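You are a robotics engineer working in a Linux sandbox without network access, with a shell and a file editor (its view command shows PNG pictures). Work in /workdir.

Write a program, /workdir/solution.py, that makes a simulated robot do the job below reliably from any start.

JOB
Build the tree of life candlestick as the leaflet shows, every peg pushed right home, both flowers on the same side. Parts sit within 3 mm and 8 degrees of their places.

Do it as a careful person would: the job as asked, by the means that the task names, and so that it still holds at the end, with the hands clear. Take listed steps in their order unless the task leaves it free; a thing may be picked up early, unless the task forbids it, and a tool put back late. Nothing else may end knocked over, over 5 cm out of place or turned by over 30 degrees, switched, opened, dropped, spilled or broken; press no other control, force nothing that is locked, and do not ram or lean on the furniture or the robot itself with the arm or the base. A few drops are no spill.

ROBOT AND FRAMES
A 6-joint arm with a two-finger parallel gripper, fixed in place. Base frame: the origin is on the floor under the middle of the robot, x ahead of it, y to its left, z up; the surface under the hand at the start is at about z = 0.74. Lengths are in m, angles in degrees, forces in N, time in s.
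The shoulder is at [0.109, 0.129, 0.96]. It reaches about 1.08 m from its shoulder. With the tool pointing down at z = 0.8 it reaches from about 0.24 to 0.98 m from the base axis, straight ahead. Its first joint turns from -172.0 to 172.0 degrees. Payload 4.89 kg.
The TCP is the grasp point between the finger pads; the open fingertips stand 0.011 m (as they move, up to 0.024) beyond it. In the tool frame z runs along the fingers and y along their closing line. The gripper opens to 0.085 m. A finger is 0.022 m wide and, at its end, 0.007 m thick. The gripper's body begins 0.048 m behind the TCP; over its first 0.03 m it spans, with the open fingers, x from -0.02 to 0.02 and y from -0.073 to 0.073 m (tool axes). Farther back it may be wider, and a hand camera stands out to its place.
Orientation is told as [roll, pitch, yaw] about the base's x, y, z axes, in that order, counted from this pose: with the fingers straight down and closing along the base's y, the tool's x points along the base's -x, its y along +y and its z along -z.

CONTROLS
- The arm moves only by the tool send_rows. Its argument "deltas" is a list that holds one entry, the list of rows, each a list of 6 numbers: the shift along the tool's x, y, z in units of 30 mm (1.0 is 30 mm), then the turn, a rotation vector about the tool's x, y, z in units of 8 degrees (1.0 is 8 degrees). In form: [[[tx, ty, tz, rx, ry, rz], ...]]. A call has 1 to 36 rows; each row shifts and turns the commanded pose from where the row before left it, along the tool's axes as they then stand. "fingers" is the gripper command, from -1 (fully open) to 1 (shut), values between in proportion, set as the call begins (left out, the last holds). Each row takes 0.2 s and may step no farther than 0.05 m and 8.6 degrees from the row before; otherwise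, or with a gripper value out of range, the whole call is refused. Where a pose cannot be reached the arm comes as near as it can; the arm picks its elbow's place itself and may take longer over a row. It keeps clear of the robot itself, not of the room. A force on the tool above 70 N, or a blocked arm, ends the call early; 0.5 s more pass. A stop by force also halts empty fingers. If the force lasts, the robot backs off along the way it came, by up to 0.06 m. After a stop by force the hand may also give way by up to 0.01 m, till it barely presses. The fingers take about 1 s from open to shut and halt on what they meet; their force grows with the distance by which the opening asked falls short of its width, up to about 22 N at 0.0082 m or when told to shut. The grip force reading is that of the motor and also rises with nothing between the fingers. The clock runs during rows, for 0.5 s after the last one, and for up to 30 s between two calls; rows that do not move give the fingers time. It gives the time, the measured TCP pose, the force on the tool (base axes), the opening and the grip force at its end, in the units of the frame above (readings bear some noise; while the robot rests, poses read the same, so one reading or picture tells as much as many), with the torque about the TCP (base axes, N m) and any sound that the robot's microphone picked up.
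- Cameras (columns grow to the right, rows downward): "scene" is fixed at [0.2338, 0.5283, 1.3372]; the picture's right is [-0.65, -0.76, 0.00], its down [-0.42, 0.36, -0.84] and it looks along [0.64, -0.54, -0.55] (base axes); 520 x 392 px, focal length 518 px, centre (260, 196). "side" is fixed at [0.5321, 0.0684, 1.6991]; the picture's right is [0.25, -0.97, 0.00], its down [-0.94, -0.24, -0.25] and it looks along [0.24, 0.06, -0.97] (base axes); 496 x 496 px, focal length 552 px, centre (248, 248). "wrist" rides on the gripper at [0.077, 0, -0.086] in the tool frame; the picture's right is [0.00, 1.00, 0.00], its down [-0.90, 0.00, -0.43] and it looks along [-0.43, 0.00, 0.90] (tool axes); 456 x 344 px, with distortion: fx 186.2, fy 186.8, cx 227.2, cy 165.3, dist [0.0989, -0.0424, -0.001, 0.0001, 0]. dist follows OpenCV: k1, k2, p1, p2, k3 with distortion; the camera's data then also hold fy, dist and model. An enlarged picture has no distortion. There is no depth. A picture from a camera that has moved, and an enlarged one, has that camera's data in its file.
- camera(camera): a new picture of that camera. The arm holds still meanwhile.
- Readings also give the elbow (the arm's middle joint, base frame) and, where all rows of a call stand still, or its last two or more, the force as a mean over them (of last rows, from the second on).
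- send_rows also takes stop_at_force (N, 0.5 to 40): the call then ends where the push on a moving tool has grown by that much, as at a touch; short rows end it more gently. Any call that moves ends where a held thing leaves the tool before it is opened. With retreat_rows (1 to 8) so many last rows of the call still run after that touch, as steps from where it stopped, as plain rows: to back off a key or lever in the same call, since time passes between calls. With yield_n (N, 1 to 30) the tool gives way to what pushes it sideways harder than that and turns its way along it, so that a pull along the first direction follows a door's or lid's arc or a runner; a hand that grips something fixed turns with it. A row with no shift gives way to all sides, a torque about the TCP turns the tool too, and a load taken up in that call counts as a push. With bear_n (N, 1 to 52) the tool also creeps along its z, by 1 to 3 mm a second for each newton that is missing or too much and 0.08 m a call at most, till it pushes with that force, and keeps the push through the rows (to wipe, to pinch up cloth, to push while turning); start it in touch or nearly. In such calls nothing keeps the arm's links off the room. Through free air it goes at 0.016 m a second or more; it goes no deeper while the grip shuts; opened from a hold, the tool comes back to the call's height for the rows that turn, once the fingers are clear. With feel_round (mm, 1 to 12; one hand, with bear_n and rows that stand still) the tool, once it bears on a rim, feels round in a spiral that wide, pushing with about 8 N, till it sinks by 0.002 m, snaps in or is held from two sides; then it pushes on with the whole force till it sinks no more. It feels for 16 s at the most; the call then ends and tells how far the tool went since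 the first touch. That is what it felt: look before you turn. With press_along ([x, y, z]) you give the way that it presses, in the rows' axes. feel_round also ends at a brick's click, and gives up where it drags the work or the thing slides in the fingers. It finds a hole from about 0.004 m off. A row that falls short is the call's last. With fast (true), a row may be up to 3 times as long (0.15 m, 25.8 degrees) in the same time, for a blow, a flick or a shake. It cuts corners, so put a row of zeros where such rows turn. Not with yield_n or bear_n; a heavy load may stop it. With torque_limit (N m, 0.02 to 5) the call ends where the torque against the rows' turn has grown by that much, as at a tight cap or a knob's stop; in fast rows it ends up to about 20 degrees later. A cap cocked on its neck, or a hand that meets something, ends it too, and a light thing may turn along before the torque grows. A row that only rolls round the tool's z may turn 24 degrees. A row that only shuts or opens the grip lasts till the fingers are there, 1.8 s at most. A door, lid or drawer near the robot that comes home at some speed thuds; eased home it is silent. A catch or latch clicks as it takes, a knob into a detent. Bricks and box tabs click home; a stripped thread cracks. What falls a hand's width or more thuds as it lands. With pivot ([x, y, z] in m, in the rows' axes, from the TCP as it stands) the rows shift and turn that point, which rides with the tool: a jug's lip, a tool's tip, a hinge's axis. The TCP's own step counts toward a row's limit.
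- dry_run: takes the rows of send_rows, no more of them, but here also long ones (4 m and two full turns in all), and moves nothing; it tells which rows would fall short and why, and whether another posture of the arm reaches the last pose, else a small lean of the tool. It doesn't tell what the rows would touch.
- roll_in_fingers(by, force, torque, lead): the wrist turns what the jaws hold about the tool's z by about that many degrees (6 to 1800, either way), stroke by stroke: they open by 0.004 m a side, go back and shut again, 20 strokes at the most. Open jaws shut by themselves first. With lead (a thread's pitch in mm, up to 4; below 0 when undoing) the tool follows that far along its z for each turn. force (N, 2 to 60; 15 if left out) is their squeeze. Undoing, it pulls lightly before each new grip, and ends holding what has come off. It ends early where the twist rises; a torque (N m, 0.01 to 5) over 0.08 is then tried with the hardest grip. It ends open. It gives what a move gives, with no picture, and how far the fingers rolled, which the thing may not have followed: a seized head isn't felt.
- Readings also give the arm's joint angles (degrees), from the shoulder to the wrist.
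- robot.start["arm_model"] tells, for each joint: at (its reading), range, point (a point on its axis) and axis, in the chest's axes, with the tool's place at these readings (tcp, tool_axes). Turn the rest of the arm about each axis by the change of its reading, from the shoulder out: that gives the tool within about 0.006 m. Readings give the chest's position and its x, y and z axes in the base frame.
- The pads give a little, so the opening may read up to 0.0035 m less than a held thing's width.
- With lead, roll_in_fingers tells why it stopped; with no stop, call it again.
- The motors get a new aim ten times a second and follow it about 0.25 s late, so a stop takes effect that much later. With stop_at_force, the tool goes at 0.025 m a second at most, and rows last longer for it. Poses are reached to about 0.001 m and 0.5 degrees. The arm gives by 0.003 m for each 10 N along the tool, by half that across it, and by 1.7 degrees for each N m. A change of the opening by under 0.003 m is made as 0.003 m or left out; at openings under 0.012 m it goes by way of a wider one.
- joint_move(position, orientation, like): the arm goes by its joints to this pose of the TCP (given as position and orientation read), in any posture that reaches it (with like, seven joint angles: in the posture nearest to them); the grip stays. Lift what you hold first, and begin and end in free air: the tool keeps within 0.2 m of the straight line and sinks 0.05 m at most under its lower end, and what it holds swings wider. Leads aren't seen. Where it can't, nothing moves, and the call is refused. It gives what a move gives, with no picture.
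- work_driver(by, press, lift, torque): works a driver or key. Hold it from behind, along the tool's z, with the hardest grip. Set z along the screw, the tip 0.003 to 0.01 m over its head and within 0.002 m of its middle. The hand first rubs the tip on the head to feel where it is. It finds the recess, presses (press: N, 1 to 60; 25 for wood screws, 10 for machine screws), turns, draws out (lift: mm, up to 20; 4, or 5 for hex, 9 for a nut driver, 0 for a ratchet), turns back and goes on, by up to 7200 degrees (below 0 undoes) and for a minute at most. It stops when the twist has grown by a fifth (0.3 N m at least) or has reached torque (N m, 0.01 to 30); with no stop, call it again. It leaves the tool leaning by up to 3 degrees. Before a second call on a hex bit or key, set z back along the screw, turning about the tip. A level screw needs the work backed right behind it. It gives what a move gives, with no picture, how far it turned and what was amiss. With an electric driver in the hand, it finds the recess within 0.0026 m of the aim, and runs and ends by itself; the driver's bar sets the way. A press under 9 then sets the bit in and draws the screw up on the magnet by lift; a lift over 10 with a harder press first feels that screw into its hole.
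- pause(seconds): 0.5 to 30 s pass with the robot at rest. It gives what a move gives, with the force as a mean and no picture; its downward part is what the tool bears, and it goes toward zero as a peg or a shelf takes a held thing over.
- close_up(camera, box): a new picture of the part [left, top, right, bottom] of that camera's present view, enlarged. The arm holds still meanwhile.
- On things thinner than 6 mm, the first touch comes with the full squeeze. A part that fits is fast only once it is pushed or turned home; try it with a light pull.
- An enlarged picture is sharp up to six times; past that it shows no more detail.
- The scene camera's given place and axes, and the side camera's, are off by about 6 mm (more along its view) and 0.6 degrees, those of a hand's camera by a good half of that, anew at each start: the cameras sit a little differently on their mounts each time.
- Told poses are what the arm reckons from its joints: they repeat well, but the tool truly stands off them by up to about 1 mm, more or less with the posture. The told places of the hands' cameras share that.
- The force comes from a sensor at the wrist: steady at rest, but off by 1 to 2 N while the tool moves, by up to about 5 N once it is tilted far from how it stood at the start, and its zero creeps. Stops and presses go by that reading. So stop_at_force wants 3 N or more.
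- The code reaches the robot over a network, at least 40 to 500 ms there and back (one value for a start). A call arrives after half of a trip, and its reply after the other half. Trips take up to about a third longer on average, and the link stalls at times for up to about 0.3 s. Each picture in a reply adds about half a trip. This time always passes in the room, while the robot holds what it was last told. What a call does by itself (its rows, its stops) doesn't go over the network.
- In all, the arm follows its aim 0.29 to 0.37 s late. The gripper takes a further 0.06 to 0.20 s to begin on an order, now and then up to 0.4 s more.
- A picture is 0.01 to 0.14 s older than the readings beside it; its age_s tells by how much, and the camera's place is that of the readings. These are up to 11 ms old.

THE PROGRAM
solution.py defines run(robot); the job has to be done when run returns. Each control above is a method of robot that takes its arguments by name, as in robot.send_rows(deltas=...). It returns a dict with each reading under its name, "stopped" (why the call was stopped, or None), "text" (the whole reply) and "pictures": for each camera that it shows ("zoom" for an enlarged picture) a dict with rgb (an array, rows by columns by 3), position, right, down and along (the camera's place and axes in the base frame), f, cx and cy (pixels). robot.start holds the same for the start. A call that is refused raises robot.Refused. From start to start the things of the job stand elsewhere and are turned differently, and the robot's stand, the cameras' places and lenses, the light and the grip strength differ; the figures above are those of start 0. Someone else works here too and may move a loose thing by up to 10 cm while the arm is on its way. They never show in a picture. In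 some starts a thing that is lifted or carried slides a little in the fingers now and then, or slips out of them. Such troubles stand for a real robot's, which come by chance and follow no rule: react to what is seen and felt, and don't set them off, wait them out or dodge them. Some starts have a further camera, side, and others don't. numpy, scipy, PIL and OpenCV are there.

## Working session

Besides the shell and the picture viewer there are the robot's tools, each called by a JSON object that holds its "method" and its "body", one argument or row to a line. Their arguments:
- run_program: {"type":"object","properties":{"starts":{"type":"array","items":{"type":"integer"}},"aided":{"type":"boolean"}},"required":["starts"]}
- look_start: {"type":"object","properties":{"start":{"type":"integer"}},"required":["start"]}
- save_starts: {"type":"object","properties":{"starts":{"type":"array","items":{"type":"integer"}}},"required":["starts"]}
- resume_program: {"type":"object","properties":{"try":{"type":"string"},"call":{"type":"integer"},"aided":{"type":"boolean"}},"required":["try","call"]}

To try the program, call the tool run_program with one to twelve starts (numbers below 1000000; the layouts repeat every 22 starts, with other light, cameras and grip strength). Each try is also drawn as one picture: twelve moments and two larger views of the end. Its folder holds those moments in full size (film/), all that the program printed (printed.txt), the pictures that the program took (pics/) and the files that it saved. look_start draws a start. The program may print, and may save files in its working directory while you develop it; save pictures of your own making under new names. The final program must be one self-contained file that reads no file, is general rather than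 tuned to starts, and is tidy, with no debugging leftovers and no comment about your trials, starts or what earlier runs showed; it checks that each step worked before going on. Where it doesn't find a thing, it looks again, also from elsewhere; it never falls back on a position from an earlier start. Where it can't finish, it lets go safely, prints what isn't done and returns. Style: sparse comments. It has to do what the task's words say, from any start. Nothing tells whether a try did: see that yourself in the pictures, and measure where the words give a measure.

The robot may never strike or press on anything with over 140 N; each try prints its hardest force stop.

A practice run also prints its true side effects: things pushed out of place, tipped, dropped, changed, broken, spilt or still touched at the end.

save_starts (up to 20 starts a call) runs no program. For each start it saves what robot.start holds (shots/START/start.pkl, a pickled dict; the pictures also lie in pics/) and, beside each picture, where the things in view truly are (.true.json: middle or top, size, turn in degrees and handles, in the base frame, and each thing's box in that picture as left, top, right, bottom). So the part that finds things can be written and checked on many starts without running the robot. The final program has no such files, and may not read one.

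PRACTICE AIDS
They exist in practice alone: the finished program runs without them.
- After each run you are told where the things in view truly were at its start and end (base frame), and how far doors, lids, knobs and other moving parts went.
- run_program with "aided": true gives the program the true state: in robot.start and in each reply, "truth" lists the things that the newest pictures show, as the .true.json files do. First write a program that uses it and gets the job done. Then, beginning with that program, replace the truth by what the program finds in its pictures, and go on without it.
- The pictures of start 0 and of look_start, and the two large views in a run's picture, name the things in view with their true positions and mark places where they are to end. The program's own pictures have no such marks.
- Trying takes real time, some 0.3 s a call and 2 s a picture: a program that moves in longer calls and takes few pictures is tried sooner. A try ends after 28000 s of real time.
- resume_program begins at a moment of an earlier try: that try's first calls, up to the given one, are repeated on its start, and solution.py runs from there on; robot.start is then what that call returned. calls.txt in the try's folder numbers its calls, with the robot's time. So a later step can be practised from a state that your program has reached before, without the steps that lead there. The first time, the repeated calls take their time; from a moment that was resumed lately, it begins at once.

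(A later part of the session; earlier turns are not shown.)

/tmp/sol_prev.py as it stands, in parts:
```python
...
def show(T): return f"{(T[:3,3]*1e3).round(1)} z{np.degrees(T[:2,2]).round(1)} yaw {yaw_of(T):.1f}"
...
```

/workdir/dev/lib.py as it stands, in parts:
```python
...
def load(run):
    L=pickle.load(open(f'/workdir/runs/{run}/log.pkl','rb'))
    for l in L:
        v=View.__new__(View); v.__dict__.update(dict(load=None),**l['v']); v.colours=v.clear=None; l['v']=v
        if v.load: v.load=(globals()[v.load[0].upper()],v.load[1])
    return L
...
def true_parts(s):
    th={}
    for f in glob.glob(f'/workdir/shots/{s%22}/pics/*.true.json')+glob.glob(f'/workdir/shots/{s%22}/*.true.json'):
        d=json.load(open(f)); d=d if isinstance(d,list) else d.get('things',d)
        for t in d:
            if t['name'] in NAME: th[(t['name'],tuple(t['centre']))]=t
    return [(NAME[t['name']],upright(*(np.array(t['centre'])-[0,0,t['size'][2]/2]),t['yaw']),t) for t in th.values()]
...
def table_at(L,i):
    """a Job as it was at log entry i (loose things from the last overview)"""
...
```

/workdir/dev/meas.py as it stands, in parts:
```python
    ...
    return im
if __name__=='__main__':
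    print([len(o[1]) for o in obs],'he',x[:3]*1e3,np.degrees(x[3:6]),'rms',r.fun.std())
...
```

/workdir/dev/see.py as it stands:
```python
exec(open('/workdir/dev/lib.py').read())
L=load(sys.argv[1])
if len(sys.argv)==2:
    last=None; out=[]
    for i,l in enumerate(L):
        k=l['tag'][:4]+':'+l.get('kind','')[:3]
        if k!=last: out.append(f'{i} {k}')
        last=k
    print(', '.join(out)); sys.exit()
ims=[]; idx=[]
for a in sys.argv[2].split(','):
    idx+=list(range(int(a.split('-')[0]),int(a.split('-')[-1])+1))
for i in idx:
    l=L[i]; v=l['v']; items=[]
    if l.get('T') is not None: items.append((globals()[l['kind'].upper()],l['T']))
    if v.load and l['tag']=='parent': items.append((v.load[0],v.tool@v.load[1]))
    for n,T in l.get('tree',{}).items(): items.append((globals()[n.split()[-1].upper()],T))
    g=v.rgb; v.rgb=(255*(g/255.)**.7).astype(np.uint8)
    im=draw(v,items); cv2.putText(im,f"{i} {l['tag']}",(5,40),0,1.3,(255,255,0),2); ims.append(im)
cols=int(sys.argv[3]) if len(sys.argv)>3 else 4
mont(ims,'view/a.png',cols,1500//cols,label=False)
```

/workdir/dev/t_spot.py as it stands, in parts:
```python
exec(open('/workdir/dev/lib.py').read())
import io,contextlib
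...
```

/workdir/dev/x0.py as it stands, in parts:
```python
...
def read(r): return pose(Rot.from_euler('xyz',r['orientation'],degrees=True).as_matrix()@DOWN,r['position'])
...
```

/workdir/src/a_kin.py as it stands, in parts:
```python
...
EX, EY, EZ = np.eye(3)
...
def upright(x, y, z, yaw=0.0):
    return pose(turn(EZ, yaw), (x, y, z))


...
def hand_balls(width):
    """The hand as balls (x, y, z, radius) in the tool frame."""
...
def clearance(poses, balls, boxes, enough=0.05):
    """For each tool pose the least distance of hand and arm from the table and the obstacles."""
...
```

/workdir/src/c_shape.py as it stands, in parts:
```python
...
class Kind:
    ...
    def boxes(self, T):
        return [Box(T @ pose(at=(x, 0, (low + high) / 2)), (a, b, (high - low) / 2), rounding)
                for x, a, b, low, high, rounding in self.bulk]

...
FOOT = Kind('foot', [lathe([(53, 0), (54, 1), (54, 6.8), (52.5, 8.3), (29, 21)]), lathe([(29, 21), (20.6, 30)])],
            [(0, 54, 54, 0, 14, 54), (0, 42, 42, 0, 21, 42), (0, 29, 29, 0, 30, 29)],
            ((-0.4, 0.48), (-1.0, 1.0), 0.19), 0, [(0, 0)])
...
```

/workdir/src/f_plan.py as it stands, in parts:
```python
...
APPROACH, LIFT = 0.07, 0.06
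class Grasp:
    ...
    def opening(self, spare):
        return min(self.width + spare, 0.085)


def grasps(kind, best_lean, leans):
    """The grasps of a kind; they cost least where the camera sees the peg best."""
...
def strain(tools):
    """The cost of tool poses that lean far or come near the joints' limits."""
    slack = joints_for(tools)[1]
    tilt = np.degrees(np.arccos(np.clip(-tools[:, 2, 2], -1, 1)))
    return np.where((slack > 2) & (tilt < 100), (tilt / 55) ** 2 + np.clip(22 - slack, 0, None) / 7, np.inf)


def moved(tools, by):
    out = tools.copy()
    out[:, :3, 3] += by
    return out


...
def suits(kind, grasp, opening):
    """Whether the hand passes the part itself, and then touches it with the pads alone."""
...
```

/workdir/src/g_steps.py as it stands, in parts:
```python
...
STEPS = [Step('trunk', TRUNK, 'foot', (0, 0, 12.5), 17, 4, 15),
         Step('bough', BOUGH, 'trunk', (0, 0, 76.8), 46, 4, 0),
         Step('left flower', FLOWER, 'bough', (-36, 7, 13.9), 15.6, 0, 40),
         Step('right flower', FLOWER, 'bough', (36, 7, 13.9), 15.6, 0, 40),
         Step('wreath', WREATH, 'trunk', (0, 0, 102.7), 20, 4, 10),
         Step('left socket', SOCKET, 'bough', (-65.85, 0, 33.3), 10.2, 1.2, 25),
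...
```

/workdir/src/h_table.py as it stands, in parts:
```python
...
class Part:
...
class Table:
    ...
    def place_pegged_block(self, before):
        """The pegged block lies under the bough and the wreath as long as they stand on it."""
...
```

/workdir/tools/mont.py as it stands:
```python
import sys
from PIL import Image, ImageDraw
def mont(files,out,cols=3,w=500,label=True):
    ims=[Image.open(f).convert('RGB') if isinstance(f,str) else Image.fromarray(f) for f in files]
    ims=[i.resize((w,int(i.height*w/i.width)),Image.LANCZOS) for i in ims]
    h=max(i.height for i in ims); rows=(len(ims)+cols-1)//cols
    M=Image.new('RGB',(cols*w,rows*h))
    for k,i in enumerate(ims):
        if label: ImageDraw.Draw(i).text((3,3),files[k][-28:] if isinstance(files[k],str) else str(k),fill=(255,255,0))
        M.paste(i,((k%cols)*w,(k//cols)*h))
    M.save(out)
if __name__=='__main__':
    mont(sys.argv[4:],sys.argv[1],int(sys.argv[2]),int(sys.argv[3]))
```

{"method": "run_program", "body": {
  "starts": [66,69,71,76,79,82],
  "aided": true
}}

```text
start 66: the program ran to its end; ended at 1331 s after 782 calls; force stops 0; side effects: none; picture: runs/028_start66/film.png
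truly, at the start (base frame, m): candlestick foot middle [0.895, 0.129, 0.755], turned -50.0 degrees; clay trunk middle [0.518, 0.148, 0.802], turned 68.0 degrees; clay bough middle [0.656, 0.247, 0.784], turned 49.0 degrees; clay wreath middle [0.727, 0.24, 0.809], turned 49.0 degrees; clay bird middle [0.712, 0.066, 0.758], turned -152.0 degrees; candle socket middle [0.74, -0.085, 0.753], turned -97.0 degrees; candle middle [0.98, 0.063, 0.78], turned -40.0 degrees; clay flower middle [0.85, 0.045, 0.754], turned -134.0 degrees; candle socket middle [0.765, -0.014, 0.753], turned 61.0 degrees; candle middle [1.02, 0.03, 0.78], turned -40.0 degrees; clay flower middle [0.786, -0.127, 0.754], turned 58.0 degrees
truly, at the end (base frame, m): candlestick foot middle [0.895, 0.129, 0.755], turned -50.0 degrees; clay trunk middle [0.896, 0.129, 0.814], turned 131.0 degrees; clay bough middle [0.895, 0.128, 0.852], turned -51.0 degrees; clay wreath middle [0.896, 0.129, 0.903], turned 129.0 degrees; clay bird middle [0.698, 0.057, 0.751], turned -147.0 degrees; candle socket middle [0.854, 0.18, 0.876], turned 13.0 degrees; candle middle [0.98, 0.063, 0.78], turned -40.0 degrees; clay flower middle [0.867, 0.152, 0.844], turned 145.0 degrees; candle socket middle [0.898, 0.024, 0.753], turned -43.0 degrees; candle middle [1.02, 0.03, 0.78], turned -40.0 degrees; clay flower middle [0.912, 0.097, 0.844], turned 133.0 degrees
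truly, parts that move: brown mailer right inner wall turns from 90 (shut) to 0 (open) degrees: 0 at the start, 0 to 0 on the way, 0 at the end; brown mailer right wall top turns from 90 (shut) to 0 (open) degrees: 0 at the start, 0 to 0 on the way, 0 at the end; brown mailer right lid wing turns from 90 (shut) to 0 (open) degrees: 0 at the start, 0 to 0 on the way, 0 at the end; brown mailer right back ear turns from 90 (shut) to 0 (open) degrees: 0 at the start, 0 to 0 on the way, 0 at the end; brown mailer tuck flap turns from 90 (shut) to 0 (open) degrees: -0 at the start, -0 to -0 on the way, -0 at the end
the flower is DROPPED. | the socket is DROPPED. | the socket is DROPPED. | the socket is DROPPED. | the socket cannot be gripped where it is. | the socket cannot be gripped where it is. | the socket cannot be gripped where it is. | the socket cannot be gripped where it is. | the socket cannot be gripped where it is. | LEFT ['right socket', 'left candle', 'right candle', 'bird'] JAM 0 SLID 0

start 69: the program ran to its end; ended at 1847 s after 966 calls; force stops 0; side effects: none; picture: runs/028_start69/film.png
truly, at the start (base frame, m): candlestick foot middle [0.707, 0.097, 0.755], turned 106.0 degrees; clay trunk middle [0.581, 0.319, 0.802], turned 60.0 degrees; clay bough middle [0.584, 0.227, 0.784], turned 42.0 degrees; clay wreath middle [0.654, 0.213, 0.809], turned 42.0 degrees; clay bird middle [0.698, -0.109, 0.758], turned 28.0 degrees; candle socket middle [0.751, 0.206, 0.753], turned 28.0 degrees; candle middle [0.874, 0.041, 0.78], turned -45.0 degrees; clay flower middle [0.822, 0.056, 0.754], turned -141.0 degrees; candle socket middle [0.603, -0.053, 0.753], turned 167.0 degrees; candle middle [0.911, 0.004, 0.78],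 turned -45.0 degrees; clay flower middle [0.812, -0.164, 0.754], turned -108.0 degrees; pegged painting block middle [0.604, 0.205, 0.756], turned -48.0 degrees; incense packet middle [0.407, 0.258, 0.749], turned 41.0 degrees; clay ash dish middle [0.481, 0.332, 0.748], turned -45.0 degrees
truly, at the end (base frame, m): candlestick foot middle [0.707, 0.097, 0.755], turned 106.0 degrees; clay trunk middle [0.707, 0.098, 0.814], turned -74.0 degrees; clay bough middle [0.706, 0.098, 0.852], turned 103.0 degrees; clay wreath middle [0.706, 0.098, 0.903], turned 106.0 degrees; clay bird middle [0.707, 0.097, 0.959], turned -72.0 degrees; candle socket middle [0.722, 0.034, 0.876], turned 124.0 degrees; candle middle [0.722, 0.034, 0.91], turned 101.0 degrees; clay flower middle [0.708, 0.062, 0.844], turned 102.0 degrees; candle socket middle [0.691, 0.162, 0.876], turned 148.0 degrees; candle middle [0.691, 0.162, 0.91], turned 105.0 degrees; clay flower middle [0.691, 0.131, 0.844], turned -81.0 degrees
truly, parts that move: brown mailer right inner wall turns from 90 (shut) to 0 (open) degrees: 0 at the start, 0 to 0 on the way, 0 at the end; brown mailer right wall top turns from 90 (shut) to 0 (open) degrees: 0 at the start, 0 to 0 on the way, 0 at the end; brown mailer right lid wing turns from 90 (shut) to 0 (open) degrees: 0 at the start, 0 to 0 on the way, 0 at the end; brown mailer right back ear turns from 90 (shut) to 0 (open) degrees: 0 at the start, 0 to 0 on the way, 0 at the end
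the flower is not where it was. | the flower is DROPPED. | the socket is DROPPED. | the socket is DROPPED. | the candle is DROPPED. | the candle is DROPPED. | LEFT [] JAM 3 SLID 1

start 71: the program ran to its end; ended at 916 s after 452 calls; force stops 0; side effects: none; picture: runs/028_start71/film.png
truly, at the start (base frame, m): candlestick foot middle [0.774, 0.203, 0.755], turned -140.0 degrees; clay trunk middle [0.586, 0.348, 0.802], turned -52.0 degrees; clay bough middle [0.567, 0.139, 0.784], turned 61.0 degrees; clay wreath middle [0.638, 0.148, 0.809], turned 61.0 degrees; clay bird middle [0.826, -0.132, 0.758], turned 145.0 degrees; candle socket middle [0.905, 0.109, 0.753], turned 107.0 degrees; candle middle [0.773, 0.008, 0.78], turned -38.0 degrees; clay flower middle [0.692, -0.025, 0.749], turned -136.0 degrees; candle socket middle [0.72, 0.087, 0.753], turned -21.0 degrees; candle middle [0.814, -0.024, 0.78], turned -38.0 degrees; clay flower middle [0.757, -0.098, 0.763], turned -38.0 degrees; clay ash dish middle [0.516, 0.297, 0.748], turned -45.0 degrees; brown mailer right inner wall middle [0.392, 0.322, 0.741], turned to 0.0 degrees (shut 90.0, open 0.0); brown mailer right wall top middle [0.368, 0.347, 0.741], turned to 0.0 degrees (shut 90.0, open 0.0); brown mailer right back ear middle [0.394, 0.439, 0.741], turned to 0.0 degrees (shut 90.0, open 0.0); incense packet middle [0.442, 0.223, 0.749], turned 41.0 degrees
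truly, at the end (base frame, m): candlestick foot middle [0.774, 0.202, 0.755], turned -140.0 degrees; clay trunk middle [0.773, 0.202, 0.814], turned -140.0 degrees; clay bough middle [0.773, 0.202, 0.852], turned 40.0 degrees; clay wreath middle [0.638, 0.148, 0.809], turned 61.0 degrees; clay bird middle [0.826, -0.132, 0.758], turned 145.0 degrees; candle socket middle [0.905, 0.109, 0.753], turned 107.0 degrees; candle middle [0.773, 0.008, 0.78], turned -38.0 degrees; clay flower middle [0.699, 0.176, 0.754], turned 145.0 degrees; candle socket middle [0.72, 0.087, 0.753], turned -21.0 degrees; candle middle [0.814, -0.024, 0.78], turned -38.0 degrees; clay flower middle [0.796, 0.23, 0.844], turned 36.0 degrees; pegged painting block middle [0.593, 0.125, 0.756], turned -29.0 degrees
truly, parts that move: brown mailer right inner wall turns from 90 (shut) to 0 (open) degrees: 0 at the start, 0 to 0 on the way, 0 at the end; brown mailer right wall top turns from 90 (shut) to 0 (open) degrees: 0 at the start, 0 to 0 on the way, 0 at the end; brown mailer right back ear turns from 90 (shut) to 0 (open) degrees: 0 at the start, 0 to 0 on the way, 0 at the end; brown mailer right lid wing turns from 90 (shut) to 0 (open) degrees: 0 at the start, 0 to 0 on the way, 0 at the end
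the flower is DROPPED. | the flower cannot be gripped where it is. | the flower cannot be gripped where it is. | the flower cannot be gripped where it is. | the flower cannot be gripped where it is. | the flower cannot be gripped where it is. | LEFT ['right flower', 'wreath', 'left socket', 'right socket', 'left candle', 'right candle', 'bird'] JAM 2 SLID 3

start 76: the program ran to its end; ended at 1358 s after 870 calls; force stops 0; side effects: none; picture: runs/028_start76/film.png
truly, at the start (base frame, m): candlestick foot middle [0.743, -0.07, 0.755], turned -38.0 degrees; clay trunk middle [0.614, -0.082, 0.802], turned 99.0 degrees; clay bough middle [0.541, 0.086, 0.784], turned 70.0 degrees; clay wreath middle [0.61, 0.106, 0.809], turned 70.0 degrees; clay bird middle [0.977, -0.081, 0.758], turned 97.0 degrees; candle socket middle [0.657, -0.125, 0.753], turned -7.0 degrees; candle middle [0.877, -0.097, 0.78], turned -40.0 degrees; clay flower middle [0.817, -0.169, 0.763], turned -40.0 degrees; candle socket middle [0.842, 0.023, 0.753], turned 132.0 degrees; candle middle [0.917, -0.13, 0.78], turned -40.0 degrees; clay flower middle [0.73, -0.289, 0.754], turned 170.0 degrees; pegged painting block middle [0.569, 0.076, 0.756], turned -20.0 degrees; incense packet middle [0.407, 0.117, 0.749], turned 41.0 degrees; clay ash dish middle [0.481, 0.191, 0.748], turned -45.0 degrees
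truly, at the end (base frame, m): candlestick foot middle [0.743, -0.07, 0.755], turned -38.0 degrees; clay trunk middle [0.742, -0.07, 0.814], turned -37.0 degrees; clay bough middle [0.742, -0.07, 0.852], turned 144.0 degrees; clay wreath middle [0.742, -0.07, 0.903], turned 144.0 degrees; clay bird middle [0.743, -0.071, 0.959], turned -39.0 degrees; candle socket middle [0.795, -0.108, 0.876], turned 123.0 degrees; candle middle [0.689, -0.031, 0.91], turned 20.0 degrees; clay flower middle [0.708, -0.054, 0.844], turned 143.0 degrees; candle socket middle [0.689, -0.031, 0.876], turned 138.0 degrees; candle middle [0.795, -0.108, 0.91], turned 38.0 degrees; clay flower middle [0.767, -0.097, 0.844], turned 159.0 degrees; pegged painting block middle [0.569, 0.076, 0.756], turned -20.0 degrees
truly, parts that move: brown mailer right inner wall turns from 90 (shut) to 0 (open) degrees: 0 at the start, 0 to 0 on the way, 0 at the end; brown mailer right wall top turns from 90 (shut) to 0 (open) degrees: 0 at the start, 0 to 0 on the way, 0 at the end
the socket is DROPPED. | the socket is DROPPED. | the candle is DROPPED. | the candle is DROPPED. | the candle is DROPPED. | LEFT [] JAM 0 SLID 0

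start 79: the program ran to its end; ended at 1382 s after 784 calls; force stops 0; side effects: none; picture: runs/028_start79/film.png
truly, at the start (base frame, m): candlestick foot middle [0.762, 0.049, 0.755], turned 159.0 degrees; clay trunk middle [0.609, -0.079, 0.802], turned 117.0 degrees; clay bough middle [0.575, 0.188, 0.784], turned 79.0 degrees; clay wreath middle [0.64, 0.218, 0.809], turned 79.0 degrees; clay bird middle [0.792, -0.189, 0.758], turned 2.0 degrees; candle socket middle [0.662, -0.064, 0.753], turned -3.0 degrees; candle middle [0.886, 0.015, 0.78], turned -44.0 degrees; clay flower middle [0.59, -0.155, 0.754], turned 43.0 degrees; candle socket middle [0.54, -0.062, 0.753], turned 180.0 degrees; candle middle [0.924, -0.022, 0.78], turned -44.0 degrees; clay flower middle [0.71, -0.205, 0.754], turned 108.0 degrees
truly, at the end (base frame, m): candlestick foot middle [0.762, 0.049, 0.755], turned 159.0 degrees; clay trunk middle [0.762, 0.049, 0.814], turned 160.0 degrees; clay bough middle [0.761, 0.049, 0.852], turned 159.0 degrees; clay wreath middle [0.762, 0.049, 0.903], turned -20.0 degrees; clay bird middle [0.762, 0.049, 0.959], turned -20.0 degrees; candle socket middle [0.699, 0.072, 0.876], turned -90.0 degrees; candle middle [0.699, 0.073, 0.91], turned 160.0 degrees; clay flower middle [0.793, 0.03, 0.844], turned -25.0 degrees; candle socket middle [0.823, 0.026, 0.876], turned 69.0 degrees; candle middle [0.823, 0.027, 0.91], turned -151.0 degrees; clay flower middle [0.725, 0.055, 0.844], turned 144.0 degrees
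truly, parts that move: brown mailer right inner wall turns from 90 (shut) to 0 (open) degrees: 0 at the start, 0 to 0 on the way, 0 at the end; brown mailer right wall top turns from 90 (shut) to 0 (open) degrees: 0 at the start, 0 to 0 on the way, 0 at the end
the socket is DROPPED. | the bird is DROPPED. | LEFT [] JAM 6 SLID 6

start 82: the program ran to its end; ended at 1568 s after 866 calls; force stops 0; side effects: none; picture: runs/028_start82/film.png
truly, at the start (base frame, m): candlestick foot middle [0.77, 0.119, 0.755], turned 133.0 degrees; clay trunk middle [0.597, 0.1, 0.802], turned 18.0 degrees; clay bough middle [0.639, 0.262, 0.784], turned 70.0 degrees; clay wreath middle [0.707, 0.282, 0.809], turned 70.0 degrees; clay bird middle [0.705, -0.07, 0.758], turned 148.0 degrees; candle socket middle [0.829, 0.23, 0.753], turned -131.0 degrees; candle middle [0.866, 0.055, 0.78], turned -40.0 degrees; clay flower middle [0.711, -0.016, 0.754], turned -54.0 degrees; candle socket middle [0.656, 0.045, 0.753], turned -53.0 degrees; candle middle [0.906, 0.022, 0.78], turned -40.0 degrees; clay flower middle [0.719, -0.175, 0.754], turned -12.0 degrees
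truly, at the end (base frame, m): candlestick foot middle [0.77, 0.119, 0.755], turned 133.0 degrees; clay trunk middle [0.77, 0.119, 0.814], turned -47.0 degrees; clay bough middle [0.77, 0.118, 0.852], turned 133.0 degrees; clay wreath middle [0.77, 0.119, 0.903], turned -47.0 degrees; clay bird middle [0.705, -0.07, 0.758], turned 148.0 degrees; candle socket middle [0.814, 0.07, 0.876], turned 25.0 degrees; candle middle [0.843, 0.272, 0.747], turned 44.0 degrees; clay flower middle [0.789, 0.087, 0.844], turned 137.0 degrees; candle socket middle [0.726, 0.167, 0.876], turned 53.0 degrees; candle middle [0.826, 0.095, 0.746], turned 150.0 degrees; clay flower middle [0.74, 0.141, 0.844], turned 131.0 degrees
truly, parts that move: brown mailer right inner wall turns from 90 (shut) to 0 (open) degrees: 0 at the start, 0 to 0 on the way, 0 at the end; brown mailer right wall top turns from 90 (shut) to 0 (open) degrees: 0 at the start, 0 to 0 on the way, 0 at the end
the flower is DROPPED. | the flower is not where it was. | the socket is DROPPED. | the candle is DROPPED. | the candle is DROPPED. | the candle is DROPPED. | the candle cannot be gripped where it is. | the candle cannot be gripped where it is. | the candle cannot be gripped where it is. | LEFT ['left candle', 'right candle', 'bird'] JAM 3 SLID 2
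```

```bash
cd /workdir && for s in 66 71 82; do echo "#### $s"; grep -n "locate\|DROP\|Looking" runs/028_start$s/out.txt | tail -14 | cut -c1-130; python3 dev/see.py 028_start$s | tr ',' '\n' | tail -12 | tr '\n' ','; echo; done
```

```text
#### 66
280:  locate [686.9  17.3 743.9] z[34.3 34.5] yaw 48.5 met 0.89
317:  locate [725.6  74.2 766.3] z[-0. -0.] yaw -1.6 met 0.99
324:   DROP socket [737.1  28.7 840.4] z[ 38.  -35.5] yaw 66.4
325:Looking again: the socket is DROPPED.
344:  locate [889.5  13.5 753.8] z[36.6 44. ] yaw -123.3 met 0.99
345:Looking again: the socket cannot be gripped where it is.
364:  locate [890.1  13.7 753.7] z[36.5 44. ] yaw -126.3 met 0.97
365:Looking again: the socket cannot be gripped where it is.
384:  locate [889.9  13.5 753.9] z[36.5 44. ] yaw -114.6 met 0.98
385:Looking again: the socket cannot be gripped where it is.
404:  locate [889.9  13.5 753.1] z[36.5 44.1] yaw -87.0 met 0.98
405:Looking again: the socket cannot be gripped where it is.
424:  locate [889.8  13.3 753.8] z[36.7 43.9] yaw 156.6 met 0.96
425:Looking again: the socket cannot be gripped where it is.
 180 pan:, 184 tree:, 186 loca:soc, 188 pan:, 192 tree:, 194 loca:soc, 196 pan:, 200 tree:, 202 loca:soc, 204 pan:, 208 tree:, 210 loca:soc,
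#### 71
81:  locate [756.6 -98.2 747.9] z[-0. -0.] yaw -158.0 met 1.07
135:  locate [701.8 -32.5 741.6] z[-40.3  31.6] yaw 171.1 met 0.97
142:   DROP flower [676.  213.5 861.4] z[-37.1  43.7] yaw -139.1
143:Looking again: the flower is DROPPED.
156:  locate [698.2 176.1 766.1] z[-0.   0.1] yaw 85.8 met 0.98
157:Looking again: the flower cannot be gripped where it is.
170:  locate [698.1 175.9 766. ] z[0.  0.1] yaw 25.7 met 0.99
171:Looking again: the flower cannot be gripped where it is.
184:  locate [698.3 175.8 766.2] z[0.1 0.1] yaw 25.2 met 0.98
185:Looking again: the flower cannot be gripped where it is.
198:  locate [698.2 176.  766.2] z[0.1 0.1] yaw 25.7 met 0.99
199:Looking again: the flower cannot be gripped where it is.
212:  locate [698.3 175.9 766.3] z[0.  0.1] yaw 25.6 met 0.99
213:Looking again: the flower cannot be gripped where it is.
 90 pan:, 94 tree:, 96 loca:flo, 98 pan:, 102 tree:, 104 loca:flo, 106 pan:, 110 tree:, 112 loca:flo, 114 pan:, 118 tree:, 120 loca:flo,
#### 82
372:   DROP candle [779.1 164.6 987.1] z[15.   6.4] yaw -1.6
373:Looking again: the candle is DROPPED.
394:  locate [906.4  21.4 748.7] z[0.1 0. ] yaw 10.0 met 0.97
401:   DROP candle [ 907.1   22.5 1027.5] z[ 0.5 -0.3] yaw 40.0
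402:Looking again: the candle is DROPPED.
423:  locate [907.4  21.8 749.4] z[-13.2  -5.9] yaw -6.2 met 0.85
430:   DROP candle [861.6 112.7 960. ] z[-7.8 -8.1] yaw -97.8
431:Looking again: the candle is DROPPED.
452:  locate [821.6 293.5 745.5] z[ 39.8 -41.2] yaw -140.3 met 0.98
453:Looking again: the candle cannot be gripped where it is.
474:  locate [821.7 293.7 745.2] z[ 39.8 -41.2] yaw -147.4 met 0.97
475:Looking again: the candle cannot be gripped where it is.
496:  locate [821.6 293.9 745.4] z[ 39.9 -41.1] yaw 162.9 met 0.99
497:Looking again: the candle cannot be gripped where it is.
 215 loca:can, 217 appr:can, 220 grip:can, 221 pan:, 225 tree:, 227 loca:can, 229 pan:, 233 tree:, 235 loca:can, 237 pan:, 241 tree:, 243 loca:can,
```

```bash
cd /workdir && python3 dev/see.py 028_start66 182,210,211 3 >/dev/null; cp view/a.png view/a1.png; python3 dev/see.py 028_start71 118,120,121 3 >/dev/null; cp view/a.png view/a2.png; python3 dev/see.py 028_start82 242,243,244 3 >/dev/null; python3 -c "
import cv2,numpy as np
cv2.imwrite('view/a.png',np.vstack([cv2.imread(f'view/{n}.png') for n in ('a1','a2','a')]))"
```

```text
(no output)
```

View /workdir/view/a.png

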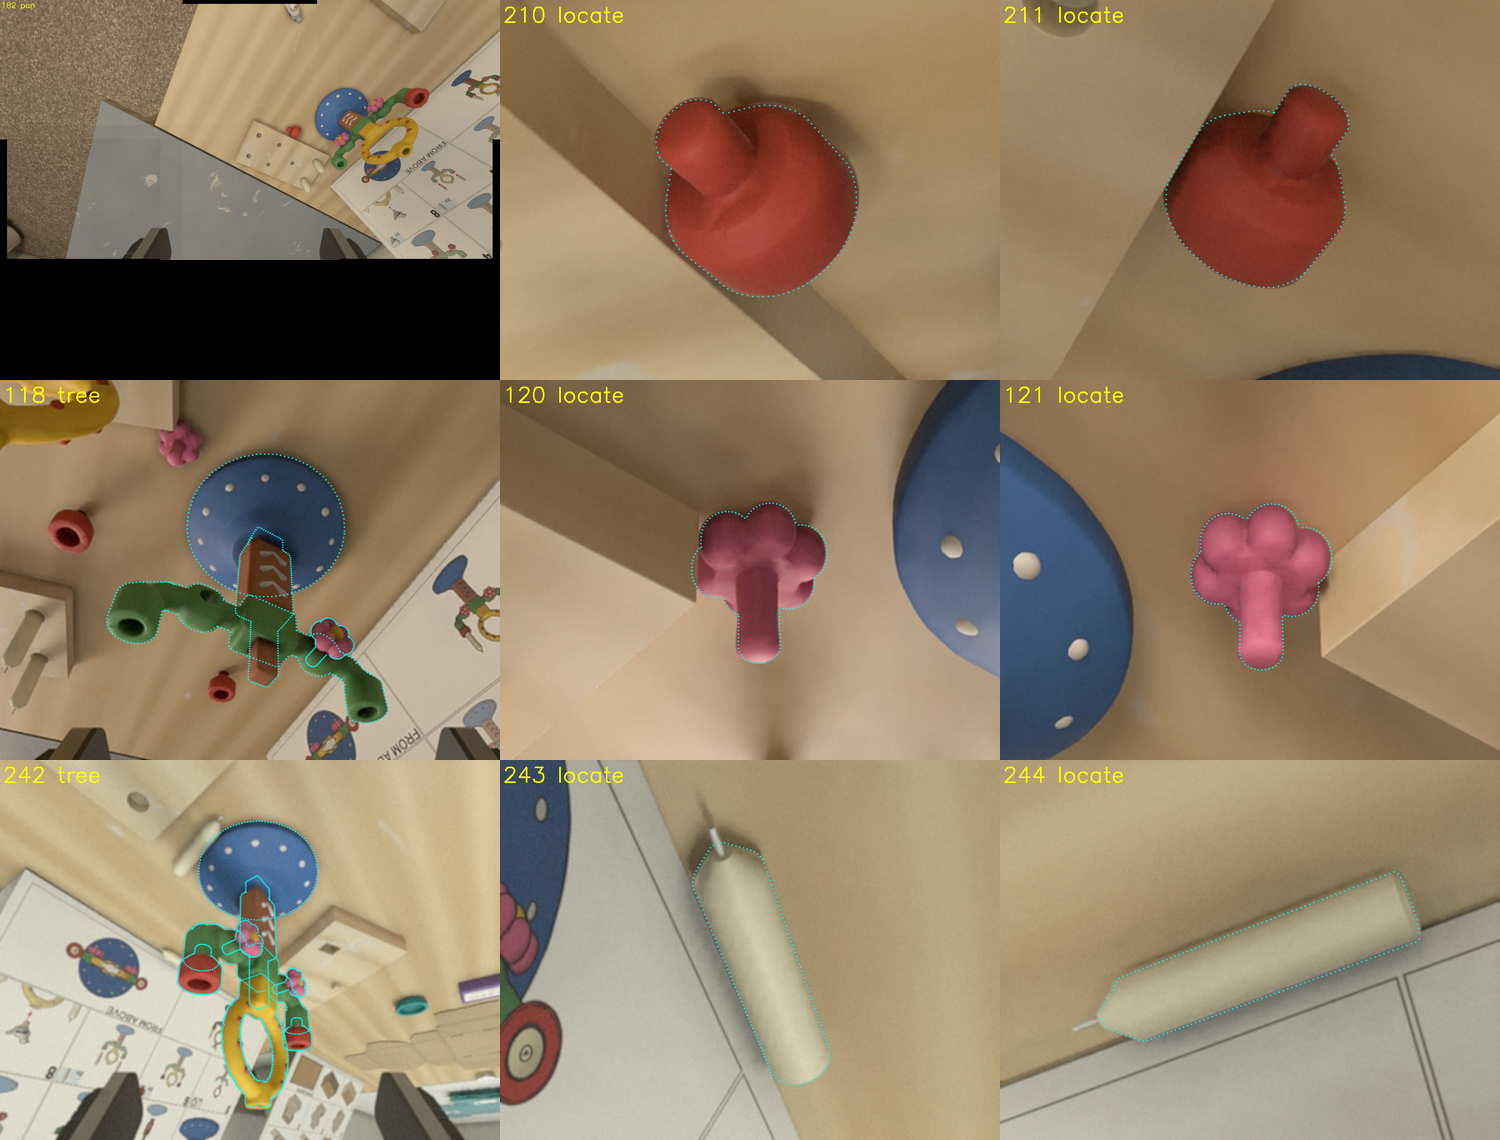

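```bash
cd /workdir && cat > dev/t_tight.py <<'E'
exec(open('/workdir/dev/lib.py').read())
def case(run,i):
    L=load(run); t=table_at(L,i); s=int(run.split('start')[1])
    tp=true_parts(s); t.loose=[Part(k,T) for k,T,_ in tp if k is not FOOT]; t.place_pegged_block([])
    kind=globals()[L[i]['kind'].upper()]
    order=[st.kind for st in STEPS]
    t.loose=[p for p in t.loose if order.index(p.kind)>order.index(kind)]
    part=Part(kind,L[i]['T']); t.loose.append(part)
    return t,part
if __name__=='__main__':
  for run,i in (('028_start66',210),('028_start71',120),('028_start82',243)):
    t,part=case(run,i); kind=part.kind; boxes=t.boxes(part); T=part.T
    if not kind.fold and abs(T[2, 2]) < 0.95:
        T = T @ upright(0, 0, 0, np.degrees(np.arctan2(T[2, 1], T[2, 0])))
    takes=T@kind.turns; res=[]
    t0=time.time()
    for g in grasps(kind,20,range(-170,181,10)):
        op=g.opening(.009); tools=takes@g.tool
        ok=np.isfinite(strain(tools))
        if not ok.any(): continue
        tools=tools[ok]
        room=np.min([clearance(moved(tools,-b*tools[:,:3,2]),hand_balls(op),boxes,.03) for b in (0,.02,.045,.07)]+[clearance(moved(tools,LIFT*EZ),hand_balls(op),boxes,.03),clearance(tools,hand_balls(g.width),boxes,.03)],0)
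        res.append((room.max(),g.width,suits(kind,g,op),show(g.tool),show(tools[room.argmax()])))
    print(run,show(part.T),time.time()-t0)
    for r in sorted(res,key=lambda r:-r[0])[:6]: print('  ',round(r[0]*1e3,1),*r[1:])
E
python3 dev/t_tight.py
```

```text
028_start66 [889.8  13.3 753.8] z[36.7 43.9] yaw 156.6 4.91547155380249
   -2.3 0.026000000000000002 True [-21.2   0.   19.2] z[53.8  0. ] yaw 0.0 [894.6  35.6 771.2] z[31.7 -4. ] yaw -119.7
   -2.4 0.026000000000000002 True [-20.9   0.   15.5] z[49.6  0. ] yaw 0.0 [892.3  32.6 771.1] z[36.   4.4] yaw -114.1
   -2.4 0.026000000000000002 True [20.9  0.  15.5] z[-49.6   0. ] yaw 0.0 [892.3  32.6 771.1] z[36.   4.4] yaw 65.9
   -2.5 0.026000000000000002 True [-19.8   0.   12. ] z[43.9  0. ] yaw 0.0 [890.4  29.5 770.4] z[39.2 12.7] yaw -107.8
   -2.5 0.026000000000000002 True [19.8  0.  12. ] z[-43.9   0. ] yaw 0.0 [890.4  29.5 770.4] z[39.2 12.7] yaw 72.2
   -2.6 0.026000000000000002 True [-18.2   0.    8.7] z[36.8  0. ] yaw 0.0 [888.8  26.4 769.2] z[41.2 20.6] yaw -100.3
028_start71 [698.3 175.9 766.3] z[0.  0.1] yaw 25.6 9.982051610946655
   -2.5 0.0075 True [  3.3   0.  -15.4] z[9.9 0. ] yaw 0.0 [701.  174.  781.7] z[ 8.2 -5.5] yaw -34.4
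   -4.0 0.0075 True [  1.7   0.  -13.1] z[9.9 0. ] yaw 0.0 [699.7 175.  779.4] z[ 8.2 -5.5] yaw -34.4
   -4.0 0.0075 True [ -3.3   0.  -15.4] z[-9.9  0. ] yaw 0.0 [695.5 177.8 781.7] z[-8.2  5.7] yaw -34.4
   -4.5 0.0075 False [-21.2   0.    1.8] z[49.6  0. ] yaw 0.0 [696.6 154.8 764.4] z[ 3.8 49.5] yaw 85.6
   -4.5 0.0075 False [20.2  0.  -1.8] z[-43.9   0. ] yaw 0.0 [696.7 155.8 768.1] z[ 3.4 43.8] yaw -94.4
   -4.5 0.0075 False [-20.2   0.   -1.8] z[43.9  0. ] yaw 0.0 [696.7 155.8 768.1] z[ 3.4 43.8] yaw 85.6
028_start82 [821.6 293.9 745.4] z[ 39.9 -41.1] yaw 162.9 10.78142762184143
   -5.1 0.013000000000000001 True [-18.5   0.   31. ] z[57.3  0. ] yaw 180.0 [840.  268.  762.6] z[ 9.8 11.2] yaw 134.2
   -5.1 0.013000000000000001 True [18.5  0.  31. ] z[-57.3   0. ] yaw 180.0 [840.  268.  762.6] z[ 9.8 11.2] yaw -45.8
   -5.2 0.013000000000000001 True [-19.    0.   25.5] z[56.4  0. ] yaw 0.0 [836.1 271.8 763.2] z[16.6  3.9] yaw 131.6
   -5.2 0.013000000000000001 True [19.   0.  25.5] z[-56.4   0. ] yaw 0.0 [836.1 271.8 763.2] z[16.6  3.9] yaw -48.4
   -5.2 0.013000000000000001 True [-18.5   0.   36. ] z[57.3  0. ] yaw 180.0 [843.5 264.4 762.5] z[ 9.8 11.2] yaw 134.2
   -5.2 0.013000000000000001 True [18.5  0.  36. ] z[-57.3   0. ] yaw 180.0 [843.5 264.4 762.5] z[ 9.8 11.2] yaw -45.8
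```

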